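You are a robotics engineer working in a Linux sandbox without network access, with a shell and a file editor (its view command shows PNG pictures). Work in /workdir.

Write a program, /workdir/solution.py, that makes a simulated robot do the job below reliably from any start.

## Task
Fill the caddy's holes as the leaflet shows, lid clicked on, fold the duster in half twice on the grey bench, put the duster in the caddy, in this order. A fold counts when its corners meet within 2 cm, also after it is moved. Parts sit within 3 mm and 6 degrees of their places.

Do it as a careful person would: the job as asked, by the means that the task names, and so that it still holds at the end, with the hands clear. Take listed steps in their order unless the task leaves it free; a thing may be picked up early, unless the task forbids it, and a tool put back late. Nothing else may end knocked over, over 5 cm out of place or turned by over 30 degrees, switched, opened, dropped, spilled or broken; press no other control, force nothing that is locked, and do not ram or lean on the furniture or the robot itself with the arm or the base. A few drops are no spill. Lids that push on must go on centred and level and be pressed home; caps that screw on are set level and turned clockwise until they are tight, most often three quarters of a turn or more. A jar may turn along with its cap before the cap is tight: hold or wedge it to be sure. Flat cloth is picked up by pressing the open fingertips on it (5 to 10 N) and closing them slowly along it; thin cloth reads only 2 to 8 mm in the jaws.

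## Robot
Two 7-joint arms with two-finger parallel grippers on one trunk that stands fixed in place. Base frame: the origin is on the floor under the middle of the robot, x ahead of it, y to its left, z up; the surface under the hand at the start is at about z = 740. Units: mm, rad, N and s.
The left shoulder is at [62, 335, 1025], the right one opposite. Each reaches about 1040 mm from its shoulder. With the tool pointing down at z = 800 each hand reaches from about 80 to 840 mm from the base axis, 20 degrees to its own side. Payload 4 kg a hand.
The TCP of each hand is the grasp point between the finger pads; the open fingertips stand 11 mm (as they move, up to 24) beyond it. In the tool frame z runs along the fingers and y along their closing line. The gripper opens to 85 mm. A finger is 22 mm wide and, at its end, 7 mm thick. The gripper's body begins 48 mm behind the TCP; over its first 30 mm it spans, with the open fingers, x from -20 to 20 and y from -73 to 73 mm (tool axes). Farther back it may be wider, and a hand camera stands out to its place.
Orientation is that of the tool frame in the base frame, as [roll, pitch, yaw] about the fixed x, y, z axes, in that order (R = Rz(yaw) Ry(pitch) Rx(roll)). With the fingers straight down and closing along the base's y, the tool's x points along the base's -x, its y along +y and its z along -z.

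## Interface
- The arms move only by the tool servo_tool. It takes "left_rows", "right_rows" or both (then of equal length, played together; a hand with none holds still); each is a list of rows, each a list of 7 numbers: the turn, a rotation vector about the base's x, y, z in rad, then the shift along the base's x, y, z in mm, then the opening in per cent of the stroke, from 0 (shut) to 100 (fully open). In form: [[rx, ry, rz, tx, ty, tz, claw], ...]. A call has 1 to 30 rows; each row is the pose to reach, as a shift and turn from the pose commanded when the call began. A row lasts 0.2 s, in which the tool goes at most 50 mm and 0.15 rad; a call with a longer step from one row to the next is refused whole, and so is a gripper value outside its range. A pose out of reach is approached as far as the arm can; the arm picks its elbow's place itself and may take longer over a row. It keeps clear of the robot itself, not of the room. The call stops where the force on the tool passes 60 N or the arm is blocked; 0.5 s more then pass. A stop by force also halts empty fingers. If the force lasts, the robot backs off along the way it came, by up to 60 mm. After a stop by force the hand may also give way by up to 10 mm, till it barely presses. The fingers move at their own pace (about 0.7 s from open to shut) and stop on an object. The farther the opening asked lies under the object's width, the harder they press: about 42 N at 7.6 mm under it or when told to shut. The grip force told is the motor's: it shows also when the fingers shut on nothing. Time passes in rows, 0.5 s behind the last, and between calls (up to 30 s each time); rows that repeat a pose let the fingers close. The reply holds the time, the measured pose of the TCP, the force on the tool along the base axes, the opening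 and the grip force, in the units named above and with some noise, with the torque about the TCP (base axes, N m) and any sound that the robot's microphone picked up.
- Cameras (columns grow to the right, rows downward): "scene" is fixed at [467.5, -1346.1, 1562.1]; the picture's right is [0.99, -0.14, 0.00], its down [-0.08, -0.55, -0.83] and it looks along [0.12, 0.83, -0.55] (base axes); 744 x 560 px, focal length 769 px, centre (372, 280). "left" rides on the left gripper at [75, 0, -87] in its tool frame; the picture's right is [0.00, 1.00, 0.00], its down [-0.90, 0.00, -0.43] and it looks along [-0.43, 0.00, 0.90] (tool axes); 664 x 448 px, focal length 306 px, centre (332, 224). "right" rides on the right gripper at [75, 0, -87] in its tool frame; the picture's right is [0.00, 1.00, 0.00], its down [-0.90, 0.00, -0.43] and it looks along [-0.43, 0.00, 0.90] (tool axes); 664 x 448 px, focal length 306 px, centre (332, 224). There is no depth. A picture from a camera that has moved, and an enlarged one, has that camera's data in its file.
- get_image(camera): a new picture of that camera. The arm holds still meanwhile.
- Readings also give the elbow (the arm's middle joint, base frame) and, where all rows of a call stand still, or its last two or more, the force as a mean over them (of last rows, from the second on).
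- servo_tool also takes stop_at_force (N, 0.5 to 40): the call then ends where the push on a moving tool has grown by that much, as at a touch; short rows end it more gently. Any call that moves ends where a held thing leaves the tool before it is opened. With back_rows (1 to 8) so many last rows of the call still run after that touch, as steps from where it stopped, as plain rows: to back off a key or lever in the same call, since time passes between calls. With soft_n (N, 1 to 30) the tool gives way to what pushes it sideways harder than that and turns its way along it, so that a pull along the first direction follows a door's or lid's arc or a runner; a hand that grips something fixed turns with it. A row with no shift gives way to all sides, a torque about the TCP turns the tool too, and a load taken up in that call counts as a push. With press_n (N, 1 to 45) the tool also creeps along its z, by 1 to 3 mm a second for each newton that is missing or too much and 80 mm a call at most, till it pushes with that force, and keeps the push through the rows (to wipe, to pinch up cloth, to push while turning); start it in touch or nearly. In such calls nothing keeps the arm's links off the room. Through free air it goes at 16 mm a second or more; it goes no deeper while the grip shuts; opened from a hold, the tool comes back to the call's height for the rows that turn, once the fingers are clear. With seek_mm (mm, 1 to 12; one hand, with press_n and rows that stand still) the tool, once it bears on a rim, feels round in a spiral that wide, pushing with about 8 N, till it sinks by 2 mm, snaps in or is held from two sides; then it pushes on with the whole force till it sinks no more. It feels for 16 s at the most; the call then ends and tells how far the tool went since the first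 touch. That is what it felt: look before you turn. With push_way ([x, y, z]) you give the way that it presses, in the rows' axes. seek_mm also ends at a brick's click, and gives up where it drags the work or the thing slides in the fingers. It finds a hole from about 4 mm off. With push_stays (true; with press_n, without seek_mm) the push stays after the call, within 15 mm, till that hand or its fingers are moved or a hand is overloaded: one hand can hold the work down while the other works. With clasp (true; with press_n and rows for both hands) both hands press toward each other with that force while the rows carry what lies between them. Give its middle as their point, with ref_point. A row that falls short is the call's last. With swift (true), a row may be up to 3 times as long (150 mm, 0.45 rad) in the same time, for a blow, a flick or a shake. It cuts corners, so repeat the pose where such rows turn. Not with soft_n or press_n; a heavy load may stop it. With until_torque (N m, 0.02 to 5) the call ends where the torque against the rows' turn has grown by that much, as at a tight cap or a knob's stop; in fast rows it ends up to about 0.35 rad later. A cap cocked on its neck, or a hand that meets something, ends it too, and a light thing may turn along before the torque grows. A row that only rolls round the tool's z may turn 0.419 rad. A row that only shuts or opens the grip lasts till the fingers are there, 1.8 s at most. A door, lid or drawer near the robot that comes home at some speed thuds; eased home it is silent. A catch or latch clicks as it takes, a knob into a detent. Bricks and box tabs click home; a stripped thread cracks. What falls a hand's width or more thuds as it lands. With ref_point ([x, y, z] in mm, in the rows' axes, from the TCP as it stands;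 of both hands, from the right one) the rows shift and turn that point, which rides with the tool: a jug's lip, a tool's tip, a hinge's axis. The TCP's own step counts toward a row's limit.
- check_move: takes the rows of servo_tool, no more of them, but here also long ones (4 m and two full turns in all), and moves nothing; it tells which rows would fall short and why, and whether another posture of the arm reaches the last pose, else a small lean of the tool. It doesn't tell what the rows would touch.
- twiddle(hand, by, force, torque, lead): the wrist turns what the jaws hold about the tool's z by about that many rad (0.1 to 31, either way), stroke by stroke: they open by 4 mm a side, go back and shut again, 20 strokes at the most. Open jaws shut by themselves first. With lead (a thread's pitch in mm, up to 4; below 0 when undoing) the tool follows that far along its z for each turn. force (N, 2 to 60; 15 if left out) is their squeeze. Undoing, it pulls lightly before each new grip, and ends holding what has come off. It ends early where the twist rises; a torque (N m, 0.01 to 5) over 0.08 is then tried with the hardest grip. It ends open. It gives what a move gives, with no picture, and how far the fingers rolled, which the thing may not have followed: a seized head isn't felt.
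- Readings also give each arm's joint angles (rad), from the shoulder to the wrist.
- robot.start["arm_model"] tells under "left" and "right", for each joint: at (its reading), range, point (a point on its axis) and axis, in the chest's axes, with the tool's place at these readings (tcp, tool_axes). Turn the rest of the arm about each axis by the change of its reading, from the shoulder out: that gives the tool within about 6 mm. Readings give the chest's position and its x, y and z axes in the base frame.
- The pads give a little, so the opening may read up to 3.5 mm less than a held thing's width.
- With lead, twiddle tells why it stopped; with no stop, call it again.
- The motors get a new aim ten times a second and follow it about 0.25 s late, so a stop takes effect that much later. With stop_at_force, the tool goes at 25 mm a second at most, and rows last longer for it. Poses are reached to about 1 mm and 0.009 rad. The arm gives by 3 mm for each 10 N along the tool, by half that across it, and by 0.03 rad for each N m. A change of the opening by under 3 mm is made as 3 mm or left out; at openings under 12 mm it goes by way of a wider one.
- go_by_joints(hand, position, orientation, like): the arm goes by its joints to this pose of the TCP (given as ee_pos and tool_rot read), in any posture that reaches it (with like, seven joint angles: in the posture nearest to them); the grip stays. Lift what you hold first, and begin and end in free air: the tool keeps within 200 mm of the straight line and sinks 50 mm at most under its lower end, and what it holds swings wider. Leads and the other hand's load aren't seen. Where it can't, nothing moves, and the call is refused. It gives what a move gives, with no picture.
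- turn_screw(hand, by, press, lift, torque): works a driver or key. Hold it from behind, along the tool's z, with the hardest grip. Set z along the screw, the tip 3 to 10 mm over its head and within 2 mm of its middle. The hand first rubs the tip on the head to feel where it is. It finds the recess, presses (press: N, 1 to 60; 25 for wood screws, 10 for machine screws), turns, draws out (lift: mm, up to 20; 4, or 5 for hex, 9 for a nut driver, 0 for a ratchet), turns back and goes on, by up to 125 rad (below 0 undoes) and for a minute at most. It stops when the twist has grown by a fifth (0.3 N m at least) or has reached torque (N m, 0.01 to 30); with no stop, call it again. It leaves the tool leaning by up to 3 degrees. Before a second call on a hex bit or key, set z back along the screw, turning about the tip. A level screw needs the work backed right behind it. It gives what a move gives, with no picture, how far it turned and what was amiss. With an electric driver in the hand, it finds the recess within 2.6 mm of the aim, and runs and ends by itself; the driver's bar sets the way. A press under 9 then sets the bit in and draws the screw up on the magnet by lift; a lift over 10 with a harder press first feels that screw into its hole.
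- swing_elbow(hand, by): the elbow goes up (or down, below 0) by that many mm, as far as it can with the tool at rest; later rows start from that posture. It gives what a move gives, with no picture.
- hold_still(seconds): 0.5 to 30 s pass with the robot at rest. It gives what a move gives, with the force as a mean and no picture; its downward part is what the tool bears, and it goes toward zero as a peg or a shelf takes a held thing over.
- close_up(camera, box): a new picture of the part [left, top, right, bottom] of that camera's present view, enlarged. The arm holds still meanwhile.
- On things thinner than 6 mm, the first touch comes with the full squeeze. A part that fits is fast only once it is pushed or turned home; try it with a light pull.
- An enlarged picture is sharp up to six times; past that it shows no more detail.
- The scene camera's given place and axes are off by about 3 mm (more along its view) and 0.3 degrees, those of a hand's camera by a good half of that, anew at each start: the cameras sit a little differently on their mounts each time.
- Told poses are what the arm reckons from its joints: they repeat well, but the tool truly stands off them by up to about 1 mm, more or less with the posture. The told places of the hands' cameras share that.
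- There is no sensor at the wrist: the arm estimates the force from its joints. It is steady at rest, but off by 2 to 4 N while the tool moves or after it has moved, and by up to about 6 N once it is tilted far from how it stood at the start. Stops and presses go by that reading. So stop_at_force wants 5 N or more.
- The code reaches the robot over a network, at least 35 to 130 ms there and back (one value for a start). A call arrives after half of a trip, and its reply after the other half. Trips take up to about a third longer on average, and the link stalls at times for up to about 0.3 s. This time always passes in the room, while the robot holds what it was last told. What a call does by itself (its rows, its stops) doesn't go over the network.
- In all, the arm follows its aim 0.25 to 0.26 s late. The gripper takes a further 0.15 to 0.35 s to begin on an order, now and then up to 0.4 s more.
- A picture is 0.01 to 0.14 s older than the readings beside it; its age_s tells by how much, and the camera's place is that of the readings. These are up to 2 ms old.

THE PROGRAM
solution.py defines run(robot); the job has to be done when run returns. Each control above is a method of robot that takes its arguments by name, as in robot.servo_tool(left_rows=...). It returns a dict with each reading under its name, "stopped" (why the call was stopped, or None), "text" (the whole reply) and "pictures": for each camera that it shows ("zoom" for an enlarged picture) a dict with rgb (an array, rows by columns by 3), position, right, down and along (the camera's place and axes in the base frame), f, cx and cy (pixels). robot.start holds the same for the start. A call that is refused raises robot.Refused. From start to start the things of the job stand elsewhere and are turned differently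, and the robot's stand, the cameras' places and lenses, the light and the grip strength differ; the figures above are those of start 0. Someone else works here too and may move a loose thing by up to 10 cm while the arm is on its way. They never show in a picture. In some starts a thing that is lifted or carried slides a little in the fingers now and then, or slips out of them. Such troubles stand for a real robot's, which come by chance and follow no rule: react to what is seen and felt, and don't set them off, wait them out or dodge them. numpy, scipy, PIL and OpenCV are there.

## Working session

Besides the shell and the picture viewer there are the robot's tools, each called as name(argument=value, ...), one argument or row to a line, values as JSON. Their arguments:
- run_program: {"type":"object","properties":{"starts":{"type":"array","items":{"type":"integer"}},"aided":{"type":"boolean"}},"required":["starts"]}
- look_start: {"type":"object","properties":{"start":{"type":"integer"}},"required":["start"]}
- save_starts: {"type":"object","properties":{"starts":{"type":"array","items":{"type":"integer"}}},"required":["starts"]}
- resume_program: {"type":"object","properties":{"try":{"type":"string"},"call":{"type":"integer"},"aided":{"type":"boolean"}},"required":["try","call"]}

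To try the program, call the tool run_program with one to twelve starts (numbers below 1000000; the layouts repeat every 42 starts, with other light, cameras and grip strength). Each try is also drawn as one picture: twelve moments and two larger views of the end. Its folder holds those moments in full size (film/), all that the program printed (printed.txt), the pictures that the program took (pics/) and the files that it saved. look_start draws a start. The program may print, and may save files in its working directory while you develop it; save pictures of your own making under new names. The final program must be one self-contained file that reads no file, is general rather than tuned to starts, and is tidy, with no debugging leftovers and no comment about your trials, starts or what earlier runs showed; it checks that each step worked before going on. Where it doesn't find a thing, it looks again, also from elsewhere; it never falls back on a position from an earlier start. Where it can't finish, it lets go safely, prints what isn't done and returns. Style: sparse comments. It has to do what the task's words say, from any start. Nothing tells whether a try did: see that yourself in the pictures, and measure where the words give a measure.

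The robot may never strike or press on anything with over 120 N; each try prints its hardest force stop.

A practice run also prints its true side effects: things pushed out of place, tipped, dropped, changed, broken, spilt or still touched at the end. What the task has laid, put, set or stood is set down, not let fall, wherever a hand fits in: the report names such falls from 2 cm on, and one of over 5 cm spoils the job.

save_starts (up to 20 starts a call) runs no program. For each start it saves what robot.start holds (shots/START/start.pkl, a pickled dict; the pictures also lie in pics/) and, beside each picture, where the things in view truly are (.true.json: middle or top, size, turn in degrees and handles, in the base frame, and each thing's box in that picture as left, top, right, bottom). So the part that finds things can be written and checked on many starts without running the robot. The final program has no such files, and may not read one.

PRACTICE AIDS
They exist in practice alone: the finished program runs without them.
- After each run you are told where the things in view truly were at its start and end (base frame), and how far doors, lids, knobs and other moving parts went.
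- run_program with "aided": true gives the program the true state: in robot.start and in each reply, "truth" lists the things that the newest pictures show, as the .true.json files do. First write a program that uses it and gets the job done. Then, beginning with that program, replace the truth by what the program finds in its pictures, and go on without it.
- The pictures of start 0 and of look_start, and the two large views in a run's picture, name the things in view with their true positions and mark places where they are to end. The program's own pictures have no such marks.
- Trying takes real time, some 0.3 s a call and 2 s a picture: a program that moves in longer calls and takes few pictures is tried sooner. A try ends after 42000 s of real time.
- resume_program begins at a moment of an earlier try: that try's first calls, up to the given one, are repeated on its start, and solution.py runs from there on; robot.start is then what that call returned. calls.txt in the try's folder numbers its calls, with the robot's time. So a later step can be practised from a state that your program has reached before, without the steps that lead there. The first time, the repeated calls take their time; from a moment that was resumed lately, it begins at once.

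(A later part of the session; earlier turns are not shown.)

```bash
cd /workdir; cat src/f_cloth.py; cat src/e_outline.py
```

```text
PRESS = {"press_n": 9, "push_way": [0, 0, -1]}
RNG = __import__('random').Random()


def tip_pose(tip, axes, width=2.0):
    """The pose of a hand whose fingertips are at a point."""
    return tip - fingertip(width) * axes[:, 2] + (8 * abs(axes[2, 0]) + (width / 2 + 6) * abs(axes[2, 1])) * UP, axes


def gap(balls, others):
    return float((np.linalg.norm(balls[:, None, :3] - others[:, :3], axis=2) - others[:, 3] - balls[:, 3:]).min())


def posed_arm(hand, pos, axes, width, joints=None):
    joints = plain_posture(hand, pos, axes) if joints is None else joints
    return np.r_[placed(hand_balls(width), pos, axes), forearm_balls(hand, joints)]


def moved(spot, start, goal):
    """Where a spot (x, y, yaw) gets to as it rides with a frame from start to goal."""
    return at(out_of(goal, into(start, spot)), spot[2] + goal[2] - start[2])


def carrying(hand, spot, height, tilt=0.0):
    """The cost and the pose of the easy way nearest to a tilt to have the fingertips over a spot (x, y, heading)."""
    outward = unit(spot[:2] - SHOULDER[hand][:2])
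    poses = [(abs(lean), tip_pose(at(spot, BENCH_Z + height), leaning(spot[2], tilt + lean * outward))) for lean in np.arange(-4, 12) / 10]
    return cheapest([(lean + 2 * strain(hand, *pose) ** 6, pose) for lean, pose in poses])


def splay(spots, hand, more):
    """The lean that keeps a hand off the other one."""
    inward = spots.get(OTHER[hand], spots[hand])[:2] - spots[hand][:2]
    return unit(inward) * max(0.0, 240 - norm(inward)) / 420 + more * unit(unit(inward) - [0, SIDE[hand]])


class Hands:
    """Pinches cloth up, carries it and lets it go. A spot is x, y and the heading of a hand."""

    def __init__(self, place):
        self.place, self.rig = place, place.rig
        self.opening, self.floor = 60.0, 0.0

    def tip(self, hand):
        return self.rig.pos(hand) + fingertip(self.rig.width(hand)) * self.rig.axes(hand)[:, 2]

    def fault(self, routes, width):
        """By how much the arms would miss their room or their reach on these routes."""
        rig, tracks = self.rig, {hand: [] for hand in routes}
        for legs in zip(*(rig.legs(hand, goals) for hand, goals in routes.items())):
            count = max(2 + int(length / 35 + angle / 0.25) for _, length, angle in legs)
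            for hand, (pose, _, _) in zip(routes, legs):
                tracks[hand] += map(pose, np.linspace(0, 1, count)[1:])
        arms, worst = {hand: itertools.repeat(self.place.arm_balls(hand)) for hand in HANDS}, 0.0
        for hand, poses in tracks.items():
            postures = rehearse(hand, rig.joints(hand), poses)
            arms[hand] = [posed_arm(hand, *pose, width, joints) for pose, joints in zip(poses, postures)]
            worst = max(worst, 2 - self.place.clearance(np.concatenate(arms[hand])), 60 * (max(map(joint_strain, postures)) - 1.3))
            worst > 0 and note("FAULT", hand, self.place.clearance(np.concatenate(arms[hand])), max(postures, key=joint_strain), int(np.argmax(list(map(joint_strain, postures)))), len(postures))
        min(map(gap, arms["left"], arms["right"])) < 12 and note("FAULT gap", min(map(gap, arms["left"], arms["right"])), np.argmin(list(map(gap, arms["left"], arms["right"]))), len(poses))
        return max(worst, 12 - min(map(gap, arms["left"], arms["right"])))

    def approaches(self, poses):
        """Routes for both hands to their poses: straight, or with one hand coming in last from its own side."""
        yield {hand: [pose] for hand, pose in poses.items()}
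        for share, late in itertools.product((0.3, 0.7), HANDS):
            pos, axes = poses[late]
            aside = pos + share * (PARK[late][0] - pos)
            swing = wrap(bearing(aside - SHOULDER[late]) - bearing(pos - SHOULDER[late]))
            yield {late: [(aside, turn(swing * UP) @ axes), poses[late]], OTHER[late]: [poses[OTHER[late]]] * 2}

    def go(self, poses, claw):
        """Brings both empty hands to their poses."""
        rig = self.rig
        for allowed in (0, 6):
            for hand in HANDS:
                self.place.straighten(hand, 25 - 3 * allowed)
            routes = next((one for one in self.approaches(poses) if self.fault(one, claw) <= allowed), None)
            if routes:
                rig.follow(routes, dict.fromkeys(HANDS, claw))
                if all(rig.is_at(hand, *poses[hand]) for hand in HANDS):
                    return
            self.withdraw()
        raise Failed("the hands did not reach their places")

    def withdraw(self):
        """Takes the hands away from each other and parks them."""
        for hand in sorted(HANDS, key=lambda hand: self.fault({hand: [PARK[hand]]}, STROKE)):
            route = {hand: [(0.6 * self.rig.pos(hand) + 0.4 * PARK[hand][0], None)]}
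            if self.fault(route, self.rig.width(hand)) <= 8:
                self.rig.follow(route)
            self.place.park(hand)

    def stances(self, hand, spot, heading):
        """The ways to set a hand's fingertips on a spot, as (cost, axes, balls)."""
        found = []
        for pitch in (0, 0.1, -0.1, 0.2, -0.2, 0.4, -0.4, 0.6, -0.6, 0.8):
            pos, axes = tip_pose(at(spot, BENCH_Z), leaning(heading, pitch * way(spot[2])), self.opening)
            effort = max(strain(hand, pos, axes), strain(hand, pos + 70 * UP, axes))
            if effort < 1:
                balls = posed_arm(hand, pos, axes, self.opening)
                room = self.place.clearance(balls)
                balls[-4:, 3] += (15, 28, 35, 35)  # the elbow may sag
                if room > 4:
                    found.append((1.5 * effort ** 2 + max(2 * pitch, -5 * pitch) + max(0, 15 - room) / 6, axes, balls))
        return found

    def plan(self, spots, ends):
        """The cost and the (spot, axes) of the best pinches at these spots, or half a turn from them, that can be taken to the ends."""
        choices = []
        for hand, spot in spots.items():
            choices.append([])
            for swing in ([0, 0, 0], [0, 0, math.pi]):
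                roll = wrap(spot[2] + swing[2] - bearing(spot[:2] - SHOULDER[hand][:2]))
                last = roll + ends[hand][2] - spot[2] - wrap(bearing(ends[hand] - SHOULDER[hand]) - bearing(spot - SHOULDER[hand]))
                stances = self.stances(hand, spot, spot[2] + swing[2]) if abs(last) < 2.3 else []
                later = carrying(hand, ends[hand] + swing, 0)[0] if stances else math.inf
                if later < 2.5:
                    choices[-1] += [(cost + later + 0.2 * (abs(roll) + abs(last)), spot + swing, *rest) for cost, *rest in stances]
        for chosen in sorted(itertools.product(*choices), key=lambda some: sum(option[0] for option in some)):
            if len(chosen) == 1 or gap(chosen[0][3], chosen[1][3]) > 18:
                return sum(option[0] for option in chosen), {hand: option[1:3] for hand, option in zip(spots, chosen)}
        return math.inf, None

    def over(self, plan, height):
        return {hand: tip_pose(at(spot, BENCH_Z + height), axes, self.opening) for hand, (spot, axes) in plan.items()}

    def stroke(self, shifts, opening, rows, **options):
        """Moves the fingertips evenly along the bench while the jaws go to an opening."""
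        rig = self.rig
        rig.play({hand: [(rig.pos(hand) + t * at(shift, 0), rig.axes(hand), rig.claw[hand] + t * (opening - rig.claw[hand]))
                         for t in np.minimum(np.arange(1, rows + 2) / rows, 1)] for hand, shift in shifts.items()}, **options)

    def lift(self, hands, by=70, speed=120):
        self.rig.follow({hand: [(self.rig.pos(hand) + by * UP, None)] for hand in hands}, speed=speed)

    def pinch(self, plan, shifts):
        """Presses the open fingertips on their spots, shuts them along the bench and lifts what they have gathered."""
        rig = self.rig
        for height, speed in ((7, 80), (1, 14)):
            rig.follow({hand: [pose] for hand, pose in self.over(plan, height).items()}, speed=speed)
        rig.jaws(dict.fromkeys(plan, self.opening), 1, **PRESS)
        self.stroke(shifts, 0, 11, **PRESS)
        for _ in range(2):
            stuck = {hand: rig.width(hand) for hand in plan if rig.width(hand) > 20}
            if stuck:
                rig.claw.update(stuck)
                rig.jaws(dict.fromkeys(stuck, 0), 7, **PRESS)
        before = [rig.width(h) for h in plan]
        self.lift(plan, 40, 60)
        note("pinched", before, [rig.width(h) for h in plan], [round(float(rig.axes(h)[2, 0]), 1) for h in plan])
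        self.check_hold(plan)

    def spot(self, hand):
        return at(self.tip(hand), split_axes(self.rig.axes(hand))[0])

    def check_hold(self, hands):
        if min(map(self.rig.width, hands)) < 0.5:
            raise Failed("the duster is not in the jaws")

    def sweep(self, stops, speed=130, **options):
        """Carries the cloth through stops, each a height and the spots of the holding hands."""
        for more in (0, 0.15, 0.3, 0.5):
            routes = {hand: [carrying(hand, spots[hand], height + self.floor, splay(spots, hand, more))[1] for height, spots in stops]
                      for hand in stops[0][1]}
            if self.fault(routes, 2) <= 10 * more:
                break
        else:
            raise Failed("the arms have no room to carry the duster")
        self.rig.follow(routes, speed=speed, **options)
        self.check_hold(routes)
        if not options and not all(self.rig.is_at(hand, *poses[-1], 12) for hand, poses in routes.items()):
            raise Failed("the hands did not reach their places")

    def pat(self, places):
        """Presses the cloth flat with the shut fingertips at one place after another, each given for the hands that pat."""
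        headings = {hand: self.spot(hand)[2] for hand in HANDS}
        self.rig.jaws(dict.fromkeys(places[0], 6))
        stops = [{hand: at(point, headings[hand]) for hand, point in points.items()} for points in places]
        self.sweep([(height, spots) for spots in stops for height in (40, 5, -1, -1, 40)], 110)

    def tension(self):
        return (self.rig.force("left") - self.rig.force("right")) @ unit(self.tip("right") - self.tip("left")) / 2

    def let_go(self, middle):
        """Sets down whatever the hands hold of the duster round a place."""
        rig = self.rig
        shut = [hand for hand in HANDS if rig.claw[hand] < 5]
        full = [hand for hand in shut if rig.width(hand) > 0.5]
        held = np.mean([self.tip(hand) for hand in full], 0) if full else at(middle, BENCH_Z)
        if held[2] > BENCH_Z + 60:
            for share, height in ((1, 25), (0.6, 60), (0.3, 60), (1, 200)):
                spots = {hand: at(self.tip(hand)[:2] + share * (middle - held[:2]), split_axes(rig.axes(hand))[0]) for hand in shut}
                routes = {hand: [carrying(hand, spots[hand], h)[1] for h in (held[2] - BENCH_Z, height)] for hand in shut}
                if self.fault(routes, 50) <= 8:
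                    rig.follow(routes, speed=120)
                    break
        if shut:
            rig.jaws(dict.fromkeys(shut, 50), 3)
        rig.follow({hand: [(at(rig.pos(hand), max(rig.pos(hand)[2], 870)), None)] for hand in HANDS})
CLOTH = 312.0
CLOTH_Z = BENCH_Z + 1.5
SURE = 2.0
Tip = collections.namedtuple("Tip", "point outward angle doubt index")


class Outline:
    """The duster's outline on the bench: anticlockwise points 2 mm apart round what all views show as yellow."""

    def __init__(self, views, middle, z=CLOTH_Z, least=3000):
        steps = np.arange(-380, 380.0)
        places = at(middle, z) + np.dstack([*np.meshgrid(steps, steps), np.zeros((len(steps),) * 2)])
        pixels = [view.project(places).astype(np.float32) for view in views]
        seen = np.array([cv2.remap(view.open, p, None, cv2.INTER_LINEAR) > 0.99 for view, p in zip(views, pixels)])
        self.masks = [view.yellow().astype(np.float32) for view in views]
        yellow = np.array([cv2.remap(mask, p, None, cv2.INTER_LINEAR) for mask, p in zip(self.masks, pixels)])
        cover = cv2.GaussianBlur(np.where(seen, yellow, 1).min(0) * seen.any(0), (0, 0), 1.5) > 0.5
        contours = cv2.findContours(cover.astype(np.uint8), cv2.RETR_EXTERNAL, cv2.CHAIN_APPROX_NONE)[0]
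        if not contours or max(map(cv2.contourArea, contours)) < least:
            raise Failed("the duster is not in sight")
        columns, rows = max(contours, key=cv2.contourArea)[::-1, 0].T
        self.views = views
        self.whole = ndimage.minimum_filter(seen.any(0), 9, mode="constant")[rows, columns].all()
        rough = ndimage.gaussian_filter1d(places[rows, columns, :2], 1.5, axis=0, mode="wrap")
        run = np.r_[0, np.cumsum(np.linalg.norm(np.diff(rough, axis=0), axis=1))]
        self.points = np.stack([np.interp(np.arange(0, run[-1], 2), run, axis) for axis in rough.T], 1)
        moments = cv2.moments(self.points.astype(np.float32))
        self.area = moments["m00"]
        self.middle = np.array([moments["m10"], moments["m01"]]) / self.area

    def arm(self, index, first, last):
        """A point, the direction and the roughness of the stretch from first to last millimetre after a point."""
        some = self.points.take(index + np.arange(first // 2, last // 2, np.sign(last - first)), 0, mode="wrap")
        _, spread, directions = np.linalg.svd(some - some.mean(0), full_matrices=False)
        return some.mean(0), directions[0] * np.sign(directions[0] @ (some[-1] - some[0])), spread[1] / math.sqrt(len(some))

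    def tip(self, index):
        """A point of the outline, with the doubt that it is a flat corner: about 1 for a sure one, 3 for an even chance."""
        point, angles = self.points[index], []
        for reach in (100, 44):
            (_, back, rough), (_, ahead, rougher) = self.arm(index, -4, -reach), self.arm(index, 4, reach)
            angles.append(((bearing(back) - bearing(ahead)) % (2 * math.pi), max(rough, rougher)))
        (wide, roughness), (angle, _) = angles
        outward = bearing(-back - ahead)
        near = self.points.take(index + np.arange(-30, 31), 0, mode="wrap")
        fringe = near[:, None] - across(np.gradient(near, axis=0).T).T[:, None] * np.arange(0.5, 8, 0.5)[:, None]
        fringe = np.dstack([fringe, np.full(fringe.shape[:2], CLOTH_Z)])
        spill = sum(sample(mask, view.project(fringe)).sum(1).mean() for mask, view in zip(self.masks, self.views))
        fan = [at(point - r * way(outward + a * angle), CLOTH_Z) for r in range(14, 60, 4) for a in np.linspace(-0.35, 0.35, 7)]
        shading = np.mean([sample(cv2.GaussianBlur(view.tones[..., 2], (0, 0), 1.2), view.project(fan)).std() for view in self.views])
        doubt = 0.8 * abs(wide - math.pi / 2) + 0.3 * abs(angle - math.pi / 2) + 0.2 * roughness + 0.25 * spill + 9 * min(shading, 0.2)
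        return Tip(point, outward, angle, doubt, index)

    def tips(self):
        before, after = (np.roll(self.points, k, 0) - self.points for k in (9, -9))
        angles = (np.arctan2(*before.T[::-1]) - np.arctan2(*after.T[::-1])) % (2 * math.pi)
        return [self.tip(i) for i in np.flatnonzero((angles < 2.5) & (angles == ndimage.minimum_filter1d(angles, 21, mode="wrap")))]

    def corner(self, near, within):
        """The tip that stands out most round a corner of about this place and direction."""
        close = np.linalg.norm(self.points - near[:2], axis=1) < within + 25
        tip = self.tip(np.argmax(np.where(close, self.points @ way(near[2]), -math.inf)))
        if norm(tip.point - near[:2]) > within:
            raise Failed("the duster's corner is not where it should be")
        return tip

    def box(self, yaw):
        """The frame, turned nearly by yaw, and the size of the tightest rectangle."""
        yaw += wrap(math.radians(cv2.minAreaRect(self.points.astype(np.float32))[2]) - yaw, math.pi / 2)
        local = np.array(into(np.array([0, 0, yaw]), self.points))
        note("box", np.ptp(local, axis=1), self.area / np.ptp(local, axis=1).prod())
        return at(out_of(np.array([0, 0, yaw]), (local.min(1) + local.max(1)) / 2), yaw), np.ptp(local, axis=1)
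```

```bash
cd /workdir; cat src/g_duster.py
```

```text
HALF = CLOTH / 2
DRAG = 65.0
BITE = 19.0
Pass = collections.namedtuple("Pass", "cost corners spots start goal")


def ahead(frame, by):
    return frame + at(by * way(frame[2]), 0)


def corners_of(edge, length):
    """The corners at the right and at the left end of an edge."""
    return [at(out_of(edge, (0, side * length / 2)), edge[2] + side * math.pi / 4) for side in (-1, 1)]


def handings(start, goal):
    """The ways for two hands to take an edge to a goal without crossing, as (cost, hands from its right end, goal)."""
    for hands, easy in ((HANDS[::-1], 0), (HANDS, math.pi)):
        first, last = wrap(start[2] - easy), wrap(goal[2] - easy)
        if max(abs(first), abs(last)) < 1.9:
            yield 0.1 * first ** 2 + 0.2 * last ** 2, hands, at(goal, start[2] + last - first)


class Duster:
    """Spreads the duster, folds it and puts it away. An edge or a corner is a frame whose yaw points off the cloth."""

    def __init__(self, place):
        self.place, self.rig, self.hands = place, place.rig, Hands(place)
        self.middle = place.heap.mean(0)
        self.tried, self.released, self.balked = [], [], []
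        self.hold, self.length = {}, CLOTH
        yaws = np.arange(-0.6, 0.61, 0.15)
        self.square = self.frames(HALF, HALF, [(hand, (u, 125 * SIDE[hand])) for hand in HANDS for u in (-125, 125)], yaws)[0][1]
        self.packet = self.frames(HALF / 2, HALF / 2, [("left", (50, 65)), ("right", (70, 0))], yaws)[0][1]
        self.strip = self.strip_frame()

    def frames(self, depth, width, wrists, yaws):
        """Places for a rectangle as (cost, frame), first those with the most room where the wrists get to their points."""
        frames = lattice(np.arange(280, 860, 15), np.arange(-420, 620, 24), yaws)

        def spots(point):
            c, s = np.cos(frames[:, 2]), np.sin(frames[:, 2])
            return frames[:, :2] + np.c_[c * point[0] - s * point[1], s * point[0] + c * point[1]]
        cost = 0.5 * frames[:, 2] ** 2
        for more, wanted, scale in ((0, 40, 16), (50, 20, 40)):
            u, v = (depth + more, width) if depth == width else (depth, width + more)
            points = lattice(np.linspace(-u, u, 5), np.linspace(-v, v, 5))
            cost += (np.maximum(wanted - np.min([self.place.room_on_bench(spots(p)) for p in points], 0), 0) / scale) ** 2
        for hand, point in wrists:
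            far = np.linalg.norm(spots(point) - SHOULDER[hand][:2], axis=1)
            cost += (np.maximum(far - 640, 0) / 60) ** 2 + (np.maximum(380 - far, 0) / 60) ** 2 + far / 3000
        return [(cost[i], frames[i]) for i in np.argsort(cost)[:400]]

    def end_passes(self, end):
        """Ways to take the once folded duster by the corners of an end."""
        for cost, hands, goal in handings(end, ahead(self.packet, HALF / 2)):
            corners = dict(zip(hands, corners_of(end, HALF)))
            yield Pass(cost, corners, {hand: ahead(corner, -BITE) for hand, corner in corners.items()}, end, goal)

    def strip_frame(self):
        """The place for the once folded duster from which both hands can best take its far end."""
        frames = self.frames(HALF, HALF / 2, [(hand, (HALF, 65 * SIDE[hand])) for hand in HANDS * 3], np.arange(-1.6, 1.61, 0.2))
        passes = [one._replace(cost=one.cost + cost / 2) for cost, frame in frames for one in self.end_passes(ahead(frame, HALF + 12))]
        return ahead(self.choose(passes, 1).start, -HALF - 12)

    def lookout(self, hand, point):
        options = []
        for back, height in itertools.product(np.arange(-120, 500, 40), (440, 380)):
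            camera = at(point + [-30, 170 * SIDE[hand]], BENCH_Z + height)
            camera[:2] -= back * unit((camera - SHOULDER[hand])[:2])
            sight = unit(at(point, BENCH_Z) - camera)
            axes = turn(np.cross(-UP, sight)) @ tool_axes(bearing(camera - SHOULDER[hand]) / 2, 0.2)
            pos = camera - axes @ CAMERA_AT
            options.append((abs(back) / 100 - height / 100 + 30 * max(strain(hand, pos, axes) - 0.7, 0), pos, axes))
        return cheapest(options)[1:]

    def look(self, z=CLOTH_Z):
        for _ in range(3):
            aim = self.middle
            self.hands.go({hand: self.lookout(hand, aim) for hand in HANDS}, STROKE)
            outline = Outline([self.place.picture(hand) for hand in HANDS], aim, z)
            self.middle = outline.middle
            if outline.whole and norm(outline.middle - aim) < 70 or norm(outline.middle - aim) < 20:
                break
        note("", *[self.rig.peer(h, at(self.middle, z), np.linalg.norm(outline.points - self.middle, axis=1).max()) and "" for h in HANDS])
        cnote(self, "LOOK area %.2f" % (outline.area / CLOTH ** 2))
        return outline

    def doubt(self, tip):
        return tip.doubt + 0.7 * sum(norm(tip.point - spot) < 25 for spot in self.tried)

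    def grip_spot(self, tip, edge):
        """A sure corner is taken from the bench beside it, any other tip by its top layer."""
        if self.doubt(tip) < SURE:
            return ahead(at(tip.point, tip.outward), -BITE)
        side = math.copysign(math.pi / 4, wrap(tip.outward - edge))
        return at(tip.point - 38 * way(tip.outward - side) - 22 * way(tip.outward + side), tip.outward + side)

    def flat_goal(self, hands):
        return ahead(self.square + [0, 0, math.pi * (hands[0] == "left")], HALF - 30)

    def edge_passes(self, outline):
        """Ways to take the duster by what may be neighbouring corners: to fold it if they surely are, else to lay it out."""
        for first, second in itertools.permutations(outline.tips(), 2):
            chord = norm(second.point - first.point)
            start = at((first.point + second.point) / 2, bearing(second.point - first.point) - math.pi / 2)
            beyond = into(start, outline.points)[0]
            if chord < 160 or beyond.max() > 30 - beyond.min():
                continue
            skew = abs(wrap(first.outward - start[2] + math.pi / 4)) + abs(wrap(second.outward - start[2] - math.pi / 4))
            again = all(any(norm(tip.point - spot) < 80 for spot in self.released) for tip in (first, second))
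            cost = self.doubt(first) + self.doubt(second) + 0.4 * skew + max(0, 280 - chord) / 22 + beyond.max() / 50
            cost += 2.5 * (chord > CLOTH + 15) + 3 * again
            if max(map(self.doubt, (first, second))) < SURE and chord < CLOTH + 15:
                goals = [ahead(self.strip + [0, 0, side * math.pi / 2], HALF / 2) for side in (1, -1)]
            else:
                goals = [self.flat_goal(hands) for hands in (HANDS, HANDS[::-1])]
            for more, hands, goal in (handing for goal in goals for handing in handings(start, goal)):
                tips = dict(zip(hands, (first, second)))
                corners = {hand: at(tip.point, tip.outward) for hand, tip in tips.items() if self.doubt(tip) < SURE}
                yield Pass(cost + more, corners, {hand: self.grip_spot(tip, start[2]) for hand, tip in tips.items()}, start, goal)

    def choose(self, passes, weight=0.25):
        """The cheapest of these passes that the hands can make, with its plan in place of its spots."""
        best = Pass(math.inf, *[None] * 4)
        for one in sorted(passes, key=lambda one: one.cost):
            if one.cost < best.cost:
                effort, plan = self.hands.plan(one.spots, {hand: moved(spot, one.start, one.goal) for hand, spot in one.spots.items()})
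                balks = sum(norm(one.spots[hand][:2] - spot[:2]) < 45 for hand, spot in self.balked if hand in one.spots)
                best = cheapest([best, one._replace(cost=one.cost + weight * effort + balks, spots=plan)])
        if best.cost == math.inf:
            raise Failed("no hand gets at the duster")
        return best

    def take(self, chosen, bite=BITE):
        """Pinches the duster up; a hand that takes a corner looks at it closely first."""
        hands, plan = self.hands, dict(chosen.spots)
        note("PASS", "".join(h[0] for h in plan), chosen.cost, len(chosen.corners), [tipinfo(self.rig, s[0]) for s in plan.values()], "|", chosen.start, chosen.goal)
        self.balked += [(hand, spot) for hand, (spot, _) in plan.items()]
        hands.go({**PARK, **hands.over(plan, 70)}, hands.opening)
        middle = np.mean([spot[:2] for spot, _ in plan.values()], 0)
        shifts = {hand: 6 * unit(middle - spot[:2]) for hand, (spot, _) in plan.items()}
        for hand, corner in chosen.corners.items():
            view = self.rig.peer(hand, at(ahead(corner, -10), CLOTH_Z), 70)
            tip = Outline([view], corner[:2], least=300).corner(corner, 30)
            note("sighted", tip.point - corner[:2], wrap(tip.outward - corner[2]), tip.angle)
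            plan[hand] = at(tip.point - bite * way(corner[2]), plan[hand][0][2]), plan[hand][1]
            shifts[hand] -= 3 * way(corner[2])
        hands.pinch(plan, shifts)
        cnote(self, "lifted")
        self.balked = []
        note("", *[self.rig.peer(h, hands.tip(h) - 20 * UP, 70) and "" for h in chosen.corners])
        self.hold = {hand: moved(at(hands.tip(hand), spot[2]), chosen.start, np.zeros(3)) for hand, (spot, _) in plan.items()}
        self.length = CLOTH - np.mean([15 if hand in chosen.corners else 50 for hand in plan])

    def stops(self, frame, *steps):
        """The stops for the held edge at these distances ahead of a frame and heights."""
        return [(height, {hand: moved(spot, np.zeros(3), ahead(frame, by)) for hand, spot in self.hold.items()}) for by, height in steps]

    def hoist(self, start, goal, first=1.0):
        top = self.length + 35
        self.hands.sweep([self.stops(start + t * (goal - start), (0, share * top))[0] for t, share in ((0, first), (0.25, 1), (0.5, 1), (0.75, 1), (1, 1))])

    def set_span(self, span):
        line = self.hold["left"][:2] - self.hold["right"][:2]
        for hand in HANDS:
            self.hold[hand][:2] += SIDE[hand] * (span - norm(line)) / 2 * unit(line)

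    def hang(self, start, goal, widest):
        """Lifts the pinched duster clear over a goal, takes up the slack between the hands and returns their span."""
        hands = self.hands
        self.hoist(at((start[:2] + self.middle) / 2, start[2]), goal, 0.6)
        span = norm(hands.tip("left") - hands.tip("right"))
        for _ in range(5):
            if span < widest - 5 and hands.tension() < 2.6:
                self.set_span(min(widest, span + 70))
                hands.sweep(self.stops(goal, (0, self.length + 35)), 20, stop_at_force=6)
                span = norm(hands.tip("left") - hands.tip("right"))
        note("span", span, hands.tension())
        self.set_span(span - 2 * max(0, hands.tension() - 2.5))
        cnote(self, "hang")
        return span

    def lay_flat(self, goal):
        """Trails the hanging duster onto the bench and lets it go."""
        hands, length, rest = self.hands, self.length, 0.86 * self.length
        hands.sweep(self.stops(goal, (-length - DRAG, length + 8), (-rest - 0.3 * DRAG, rest), (-22, 20), (0, 4)), 100)
        self.middle = self.square[:2]
        self.released = [hands.tip(hand)[:2] for hand in HANDS]
        hands.stroke({hand: (CLOTH - 15 - length) * way(goal[2]) for hand in HANDS}, 66, 9, **{**PRESS, "press_n": 5})
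        hands.lift(HANDS)

    def lower_corners(self, goal, width):
        """The corners of the half that lies on the bench while the hands hold up the other one."""
        held = [self.hands.tip(hand) + at(by * way(goal[2]), up) for hand in HANDS for by, up in ((22, 5), (10, -35), (-70, 0), (-70, -100))]
        outline = Outline([self.place.picture(hand).without([np.array(held)]) for hand in HANDS], goal[:2], least=1500)
        return {hand: outline.corner(corner, 75) for hand, corner in zip(self.hold, corners_of(goal, width))}

    def double(self, goal, width, leaders):
        """Trails the lower half of the hanging duster onto the bench and lays the held corners on its own."""
        hands, length = self.hands, self.length
        for attempt in range(3):
            if attempt:
                hands.sweep(self.stops(goal, (-150, length + 25), (-100, length - 25), (DRAG, length - 70), (DRAG, length + 25)))
            hands.sweep(self.stops(goal, (DRAG, length + 15), (DRAG - 60, length - 25), (-160, length - 150), (-160, 125), (-120, 110)), 100)
            with contextlib.suppress(Failed):
                lower = self.lower_corners(goal, width)
                first, second = (tip.point for tip in lower.values())
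                cnote(self, "half")
                note("lower", norm(second - first), *[(t.point, t.angle) for t in lower.values()])
                if abs(norm(second - first) - width + 6) < 20 and all(abs(lower[hand].angle - math.pi / 2) < 0.3 for hand in leaders):
                    break
        else:
            hands.sweep(self.stops(goal, (-100, length + 35)))
            return None
        edge = at(goal, goal[2] + wrap(bearing(second - first) - math.pi / 2 - goal[2]))
        corners = dict(zip(self.hold, corners_of(edge, width)))
        edge[:2] += np.mean([lower[hand].point - (BITE + 3) * way(corners[hand][2]) - out_of(edge, self.hold[hand][:2]) for hand in leaders], 0)
        hands.sweep(self.stops(edge, (-60, 80), (-15, 35), (0, 7)), 70)
        cnote(self, "laid")
        self.rig.jaws(dict.fromkeys(HANDS, 44), 4)
        hands.lift(HANDS, 45)
        cnote(self, "freed")
        corners = {hand: at(lower[hand].point, corner[2]) for hand, corner in corners.items()}
        hands.pat([{hand: ahead(corner, -by) for hand, corner in corners.items()} for by in (62, 42, 22)])
        cnote(self, "patted")
        hem = at((first + second) / 2, edge[2])
        steps = np.linspace(12 - width / 2, 12 - width / 2 + max(width - 184, 0), round(width / 70) if width > 200 else 1)
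        hands.pat([dict(zip(self.hold, out_of(hem, [(8 - HALF, v), (8 - HALF, -w)]))) for v, w in zip(steps, steps[::-1])])
        self.middle = ahead(edge, -HALF / 2)[:2]
        return edge

    def fold(self):
        """Takes the duster up by its likeliest corners. If they prove true, folds it and returns its open edge, else lays it out."""
        self.hands.opening = 62
        chosen = self.choose(self.edge_passes(self.look()))
        flat = self.flat_goal(list(chosen.spots))
        flat[2] = chosen.goal[2] + wrap(flat[2] - chosen.goal[2])
        self.tried = self.tried[-3:] + [ahead(spot, 0)[:2] for spot, _ in chosen.spots.values()]
        self.take(chosen)
        self.released = []
        if norm(flat - chosen.goal) < 1:
            self.hang(chosen.start, ahead(flat, -self.length - DRAG), 350)
        else:
            if abs(self.hang(chosen.start, ahead(chosen.goal, DRAG), 330) - 275) < 35:
                edge = self.double(chosen.goal, CLOTH, HANDS)
                if edge is not None:
                    return edge
            self.hoist(chosen.goal, ahead(flat, -self.length - DRAG))
        self.lay_flat(flat)
        return None

    def fold_again(self, edge):
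        """Folds the duster across its open edge and returns the corner where its four corners lie."""
        strip, size = self.look(CLOTH_Z + 1).box(edge[2])
        ends = [ahead(strip + [0, 0, side * math.pi / 2], size[1] / 2) for side in (1, -1)]
        chosen = self.choose([one for end in ends for one in self.end_passes(end)], 1)
        leader = max(HANDS, key=lambda hand: chosen.corners[hand][:2] @ way(edge[2]))
        self.take(chosen)
        self.hang(chosen.start, ahead(chosen.goal, DRAG), 130)
        zoom_scene(self.rig, at(ahead(chosen.goal, DRAG), 920), 190)
        edge = self.double(chosen.goal, HALF, [leader])
        if edge is None:
            raise Failed("the duster's lower end does not come to lie flat")
        corner = dict(zip(self.hold, corners_of(edge, HALF)))[leader]
        outline = self.look(CLOTH_Z + 2)
        outline.box(edge[2])
        return at(outline.corner(corner, 50).point, corner[2])

    def stow(self, corner):
        """Takes the folded duster by its four corners and trails it into the tray."""
        hands, place, passes = self.hands, self.place, []
        hands.opening = RNG.choice([70, 84])
        bite = hands.opening / 2 - 17
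        tray, spot = out_of(place.caddy, TRAY_MIDDLE[:2]), ahead(corner, -bite)
        for hand, quarter, skew in itertools.product(HANDS, range(4), (-0.5, 0.5)):
            yaw = corner[2] + wrap(place.caddy[2] + (quarter + 0.5) * math.pi / 2 - corner[2])
            goal = ahead(at(tray, yaw), 75)
            effort = carrying(hand, ahead(goal, -170) - [0, 0, skew], 250)[0]
            passes.append(Pass(effort + 0.1 * abs(yaw - corner[2]), {hand: corner}, {hand: spot}, spot + [0, 0, skew], goal))
        chosen = self.choose(passes, 1)
        self.take(chosen, bite)
        self.length = 275
        self.hoist(at(self.middle, chosen.start[2]), ahead(chosen.goal, -165), 0.65)
        cnote(self, "hang")
        zoom_scene(self.rig, at(tray, 900), 190)
        hands.sweep(self.stops(chosen.goal, (-165, 205), (-120, 165), (-20, 45), (0, 14)), 90)
        cnote(self, "laid")
        self.rig.jaws(dict.fromkeys(self.hold, 40), 4)
        hands.lift(self.hold)
        self.middle = tray
```

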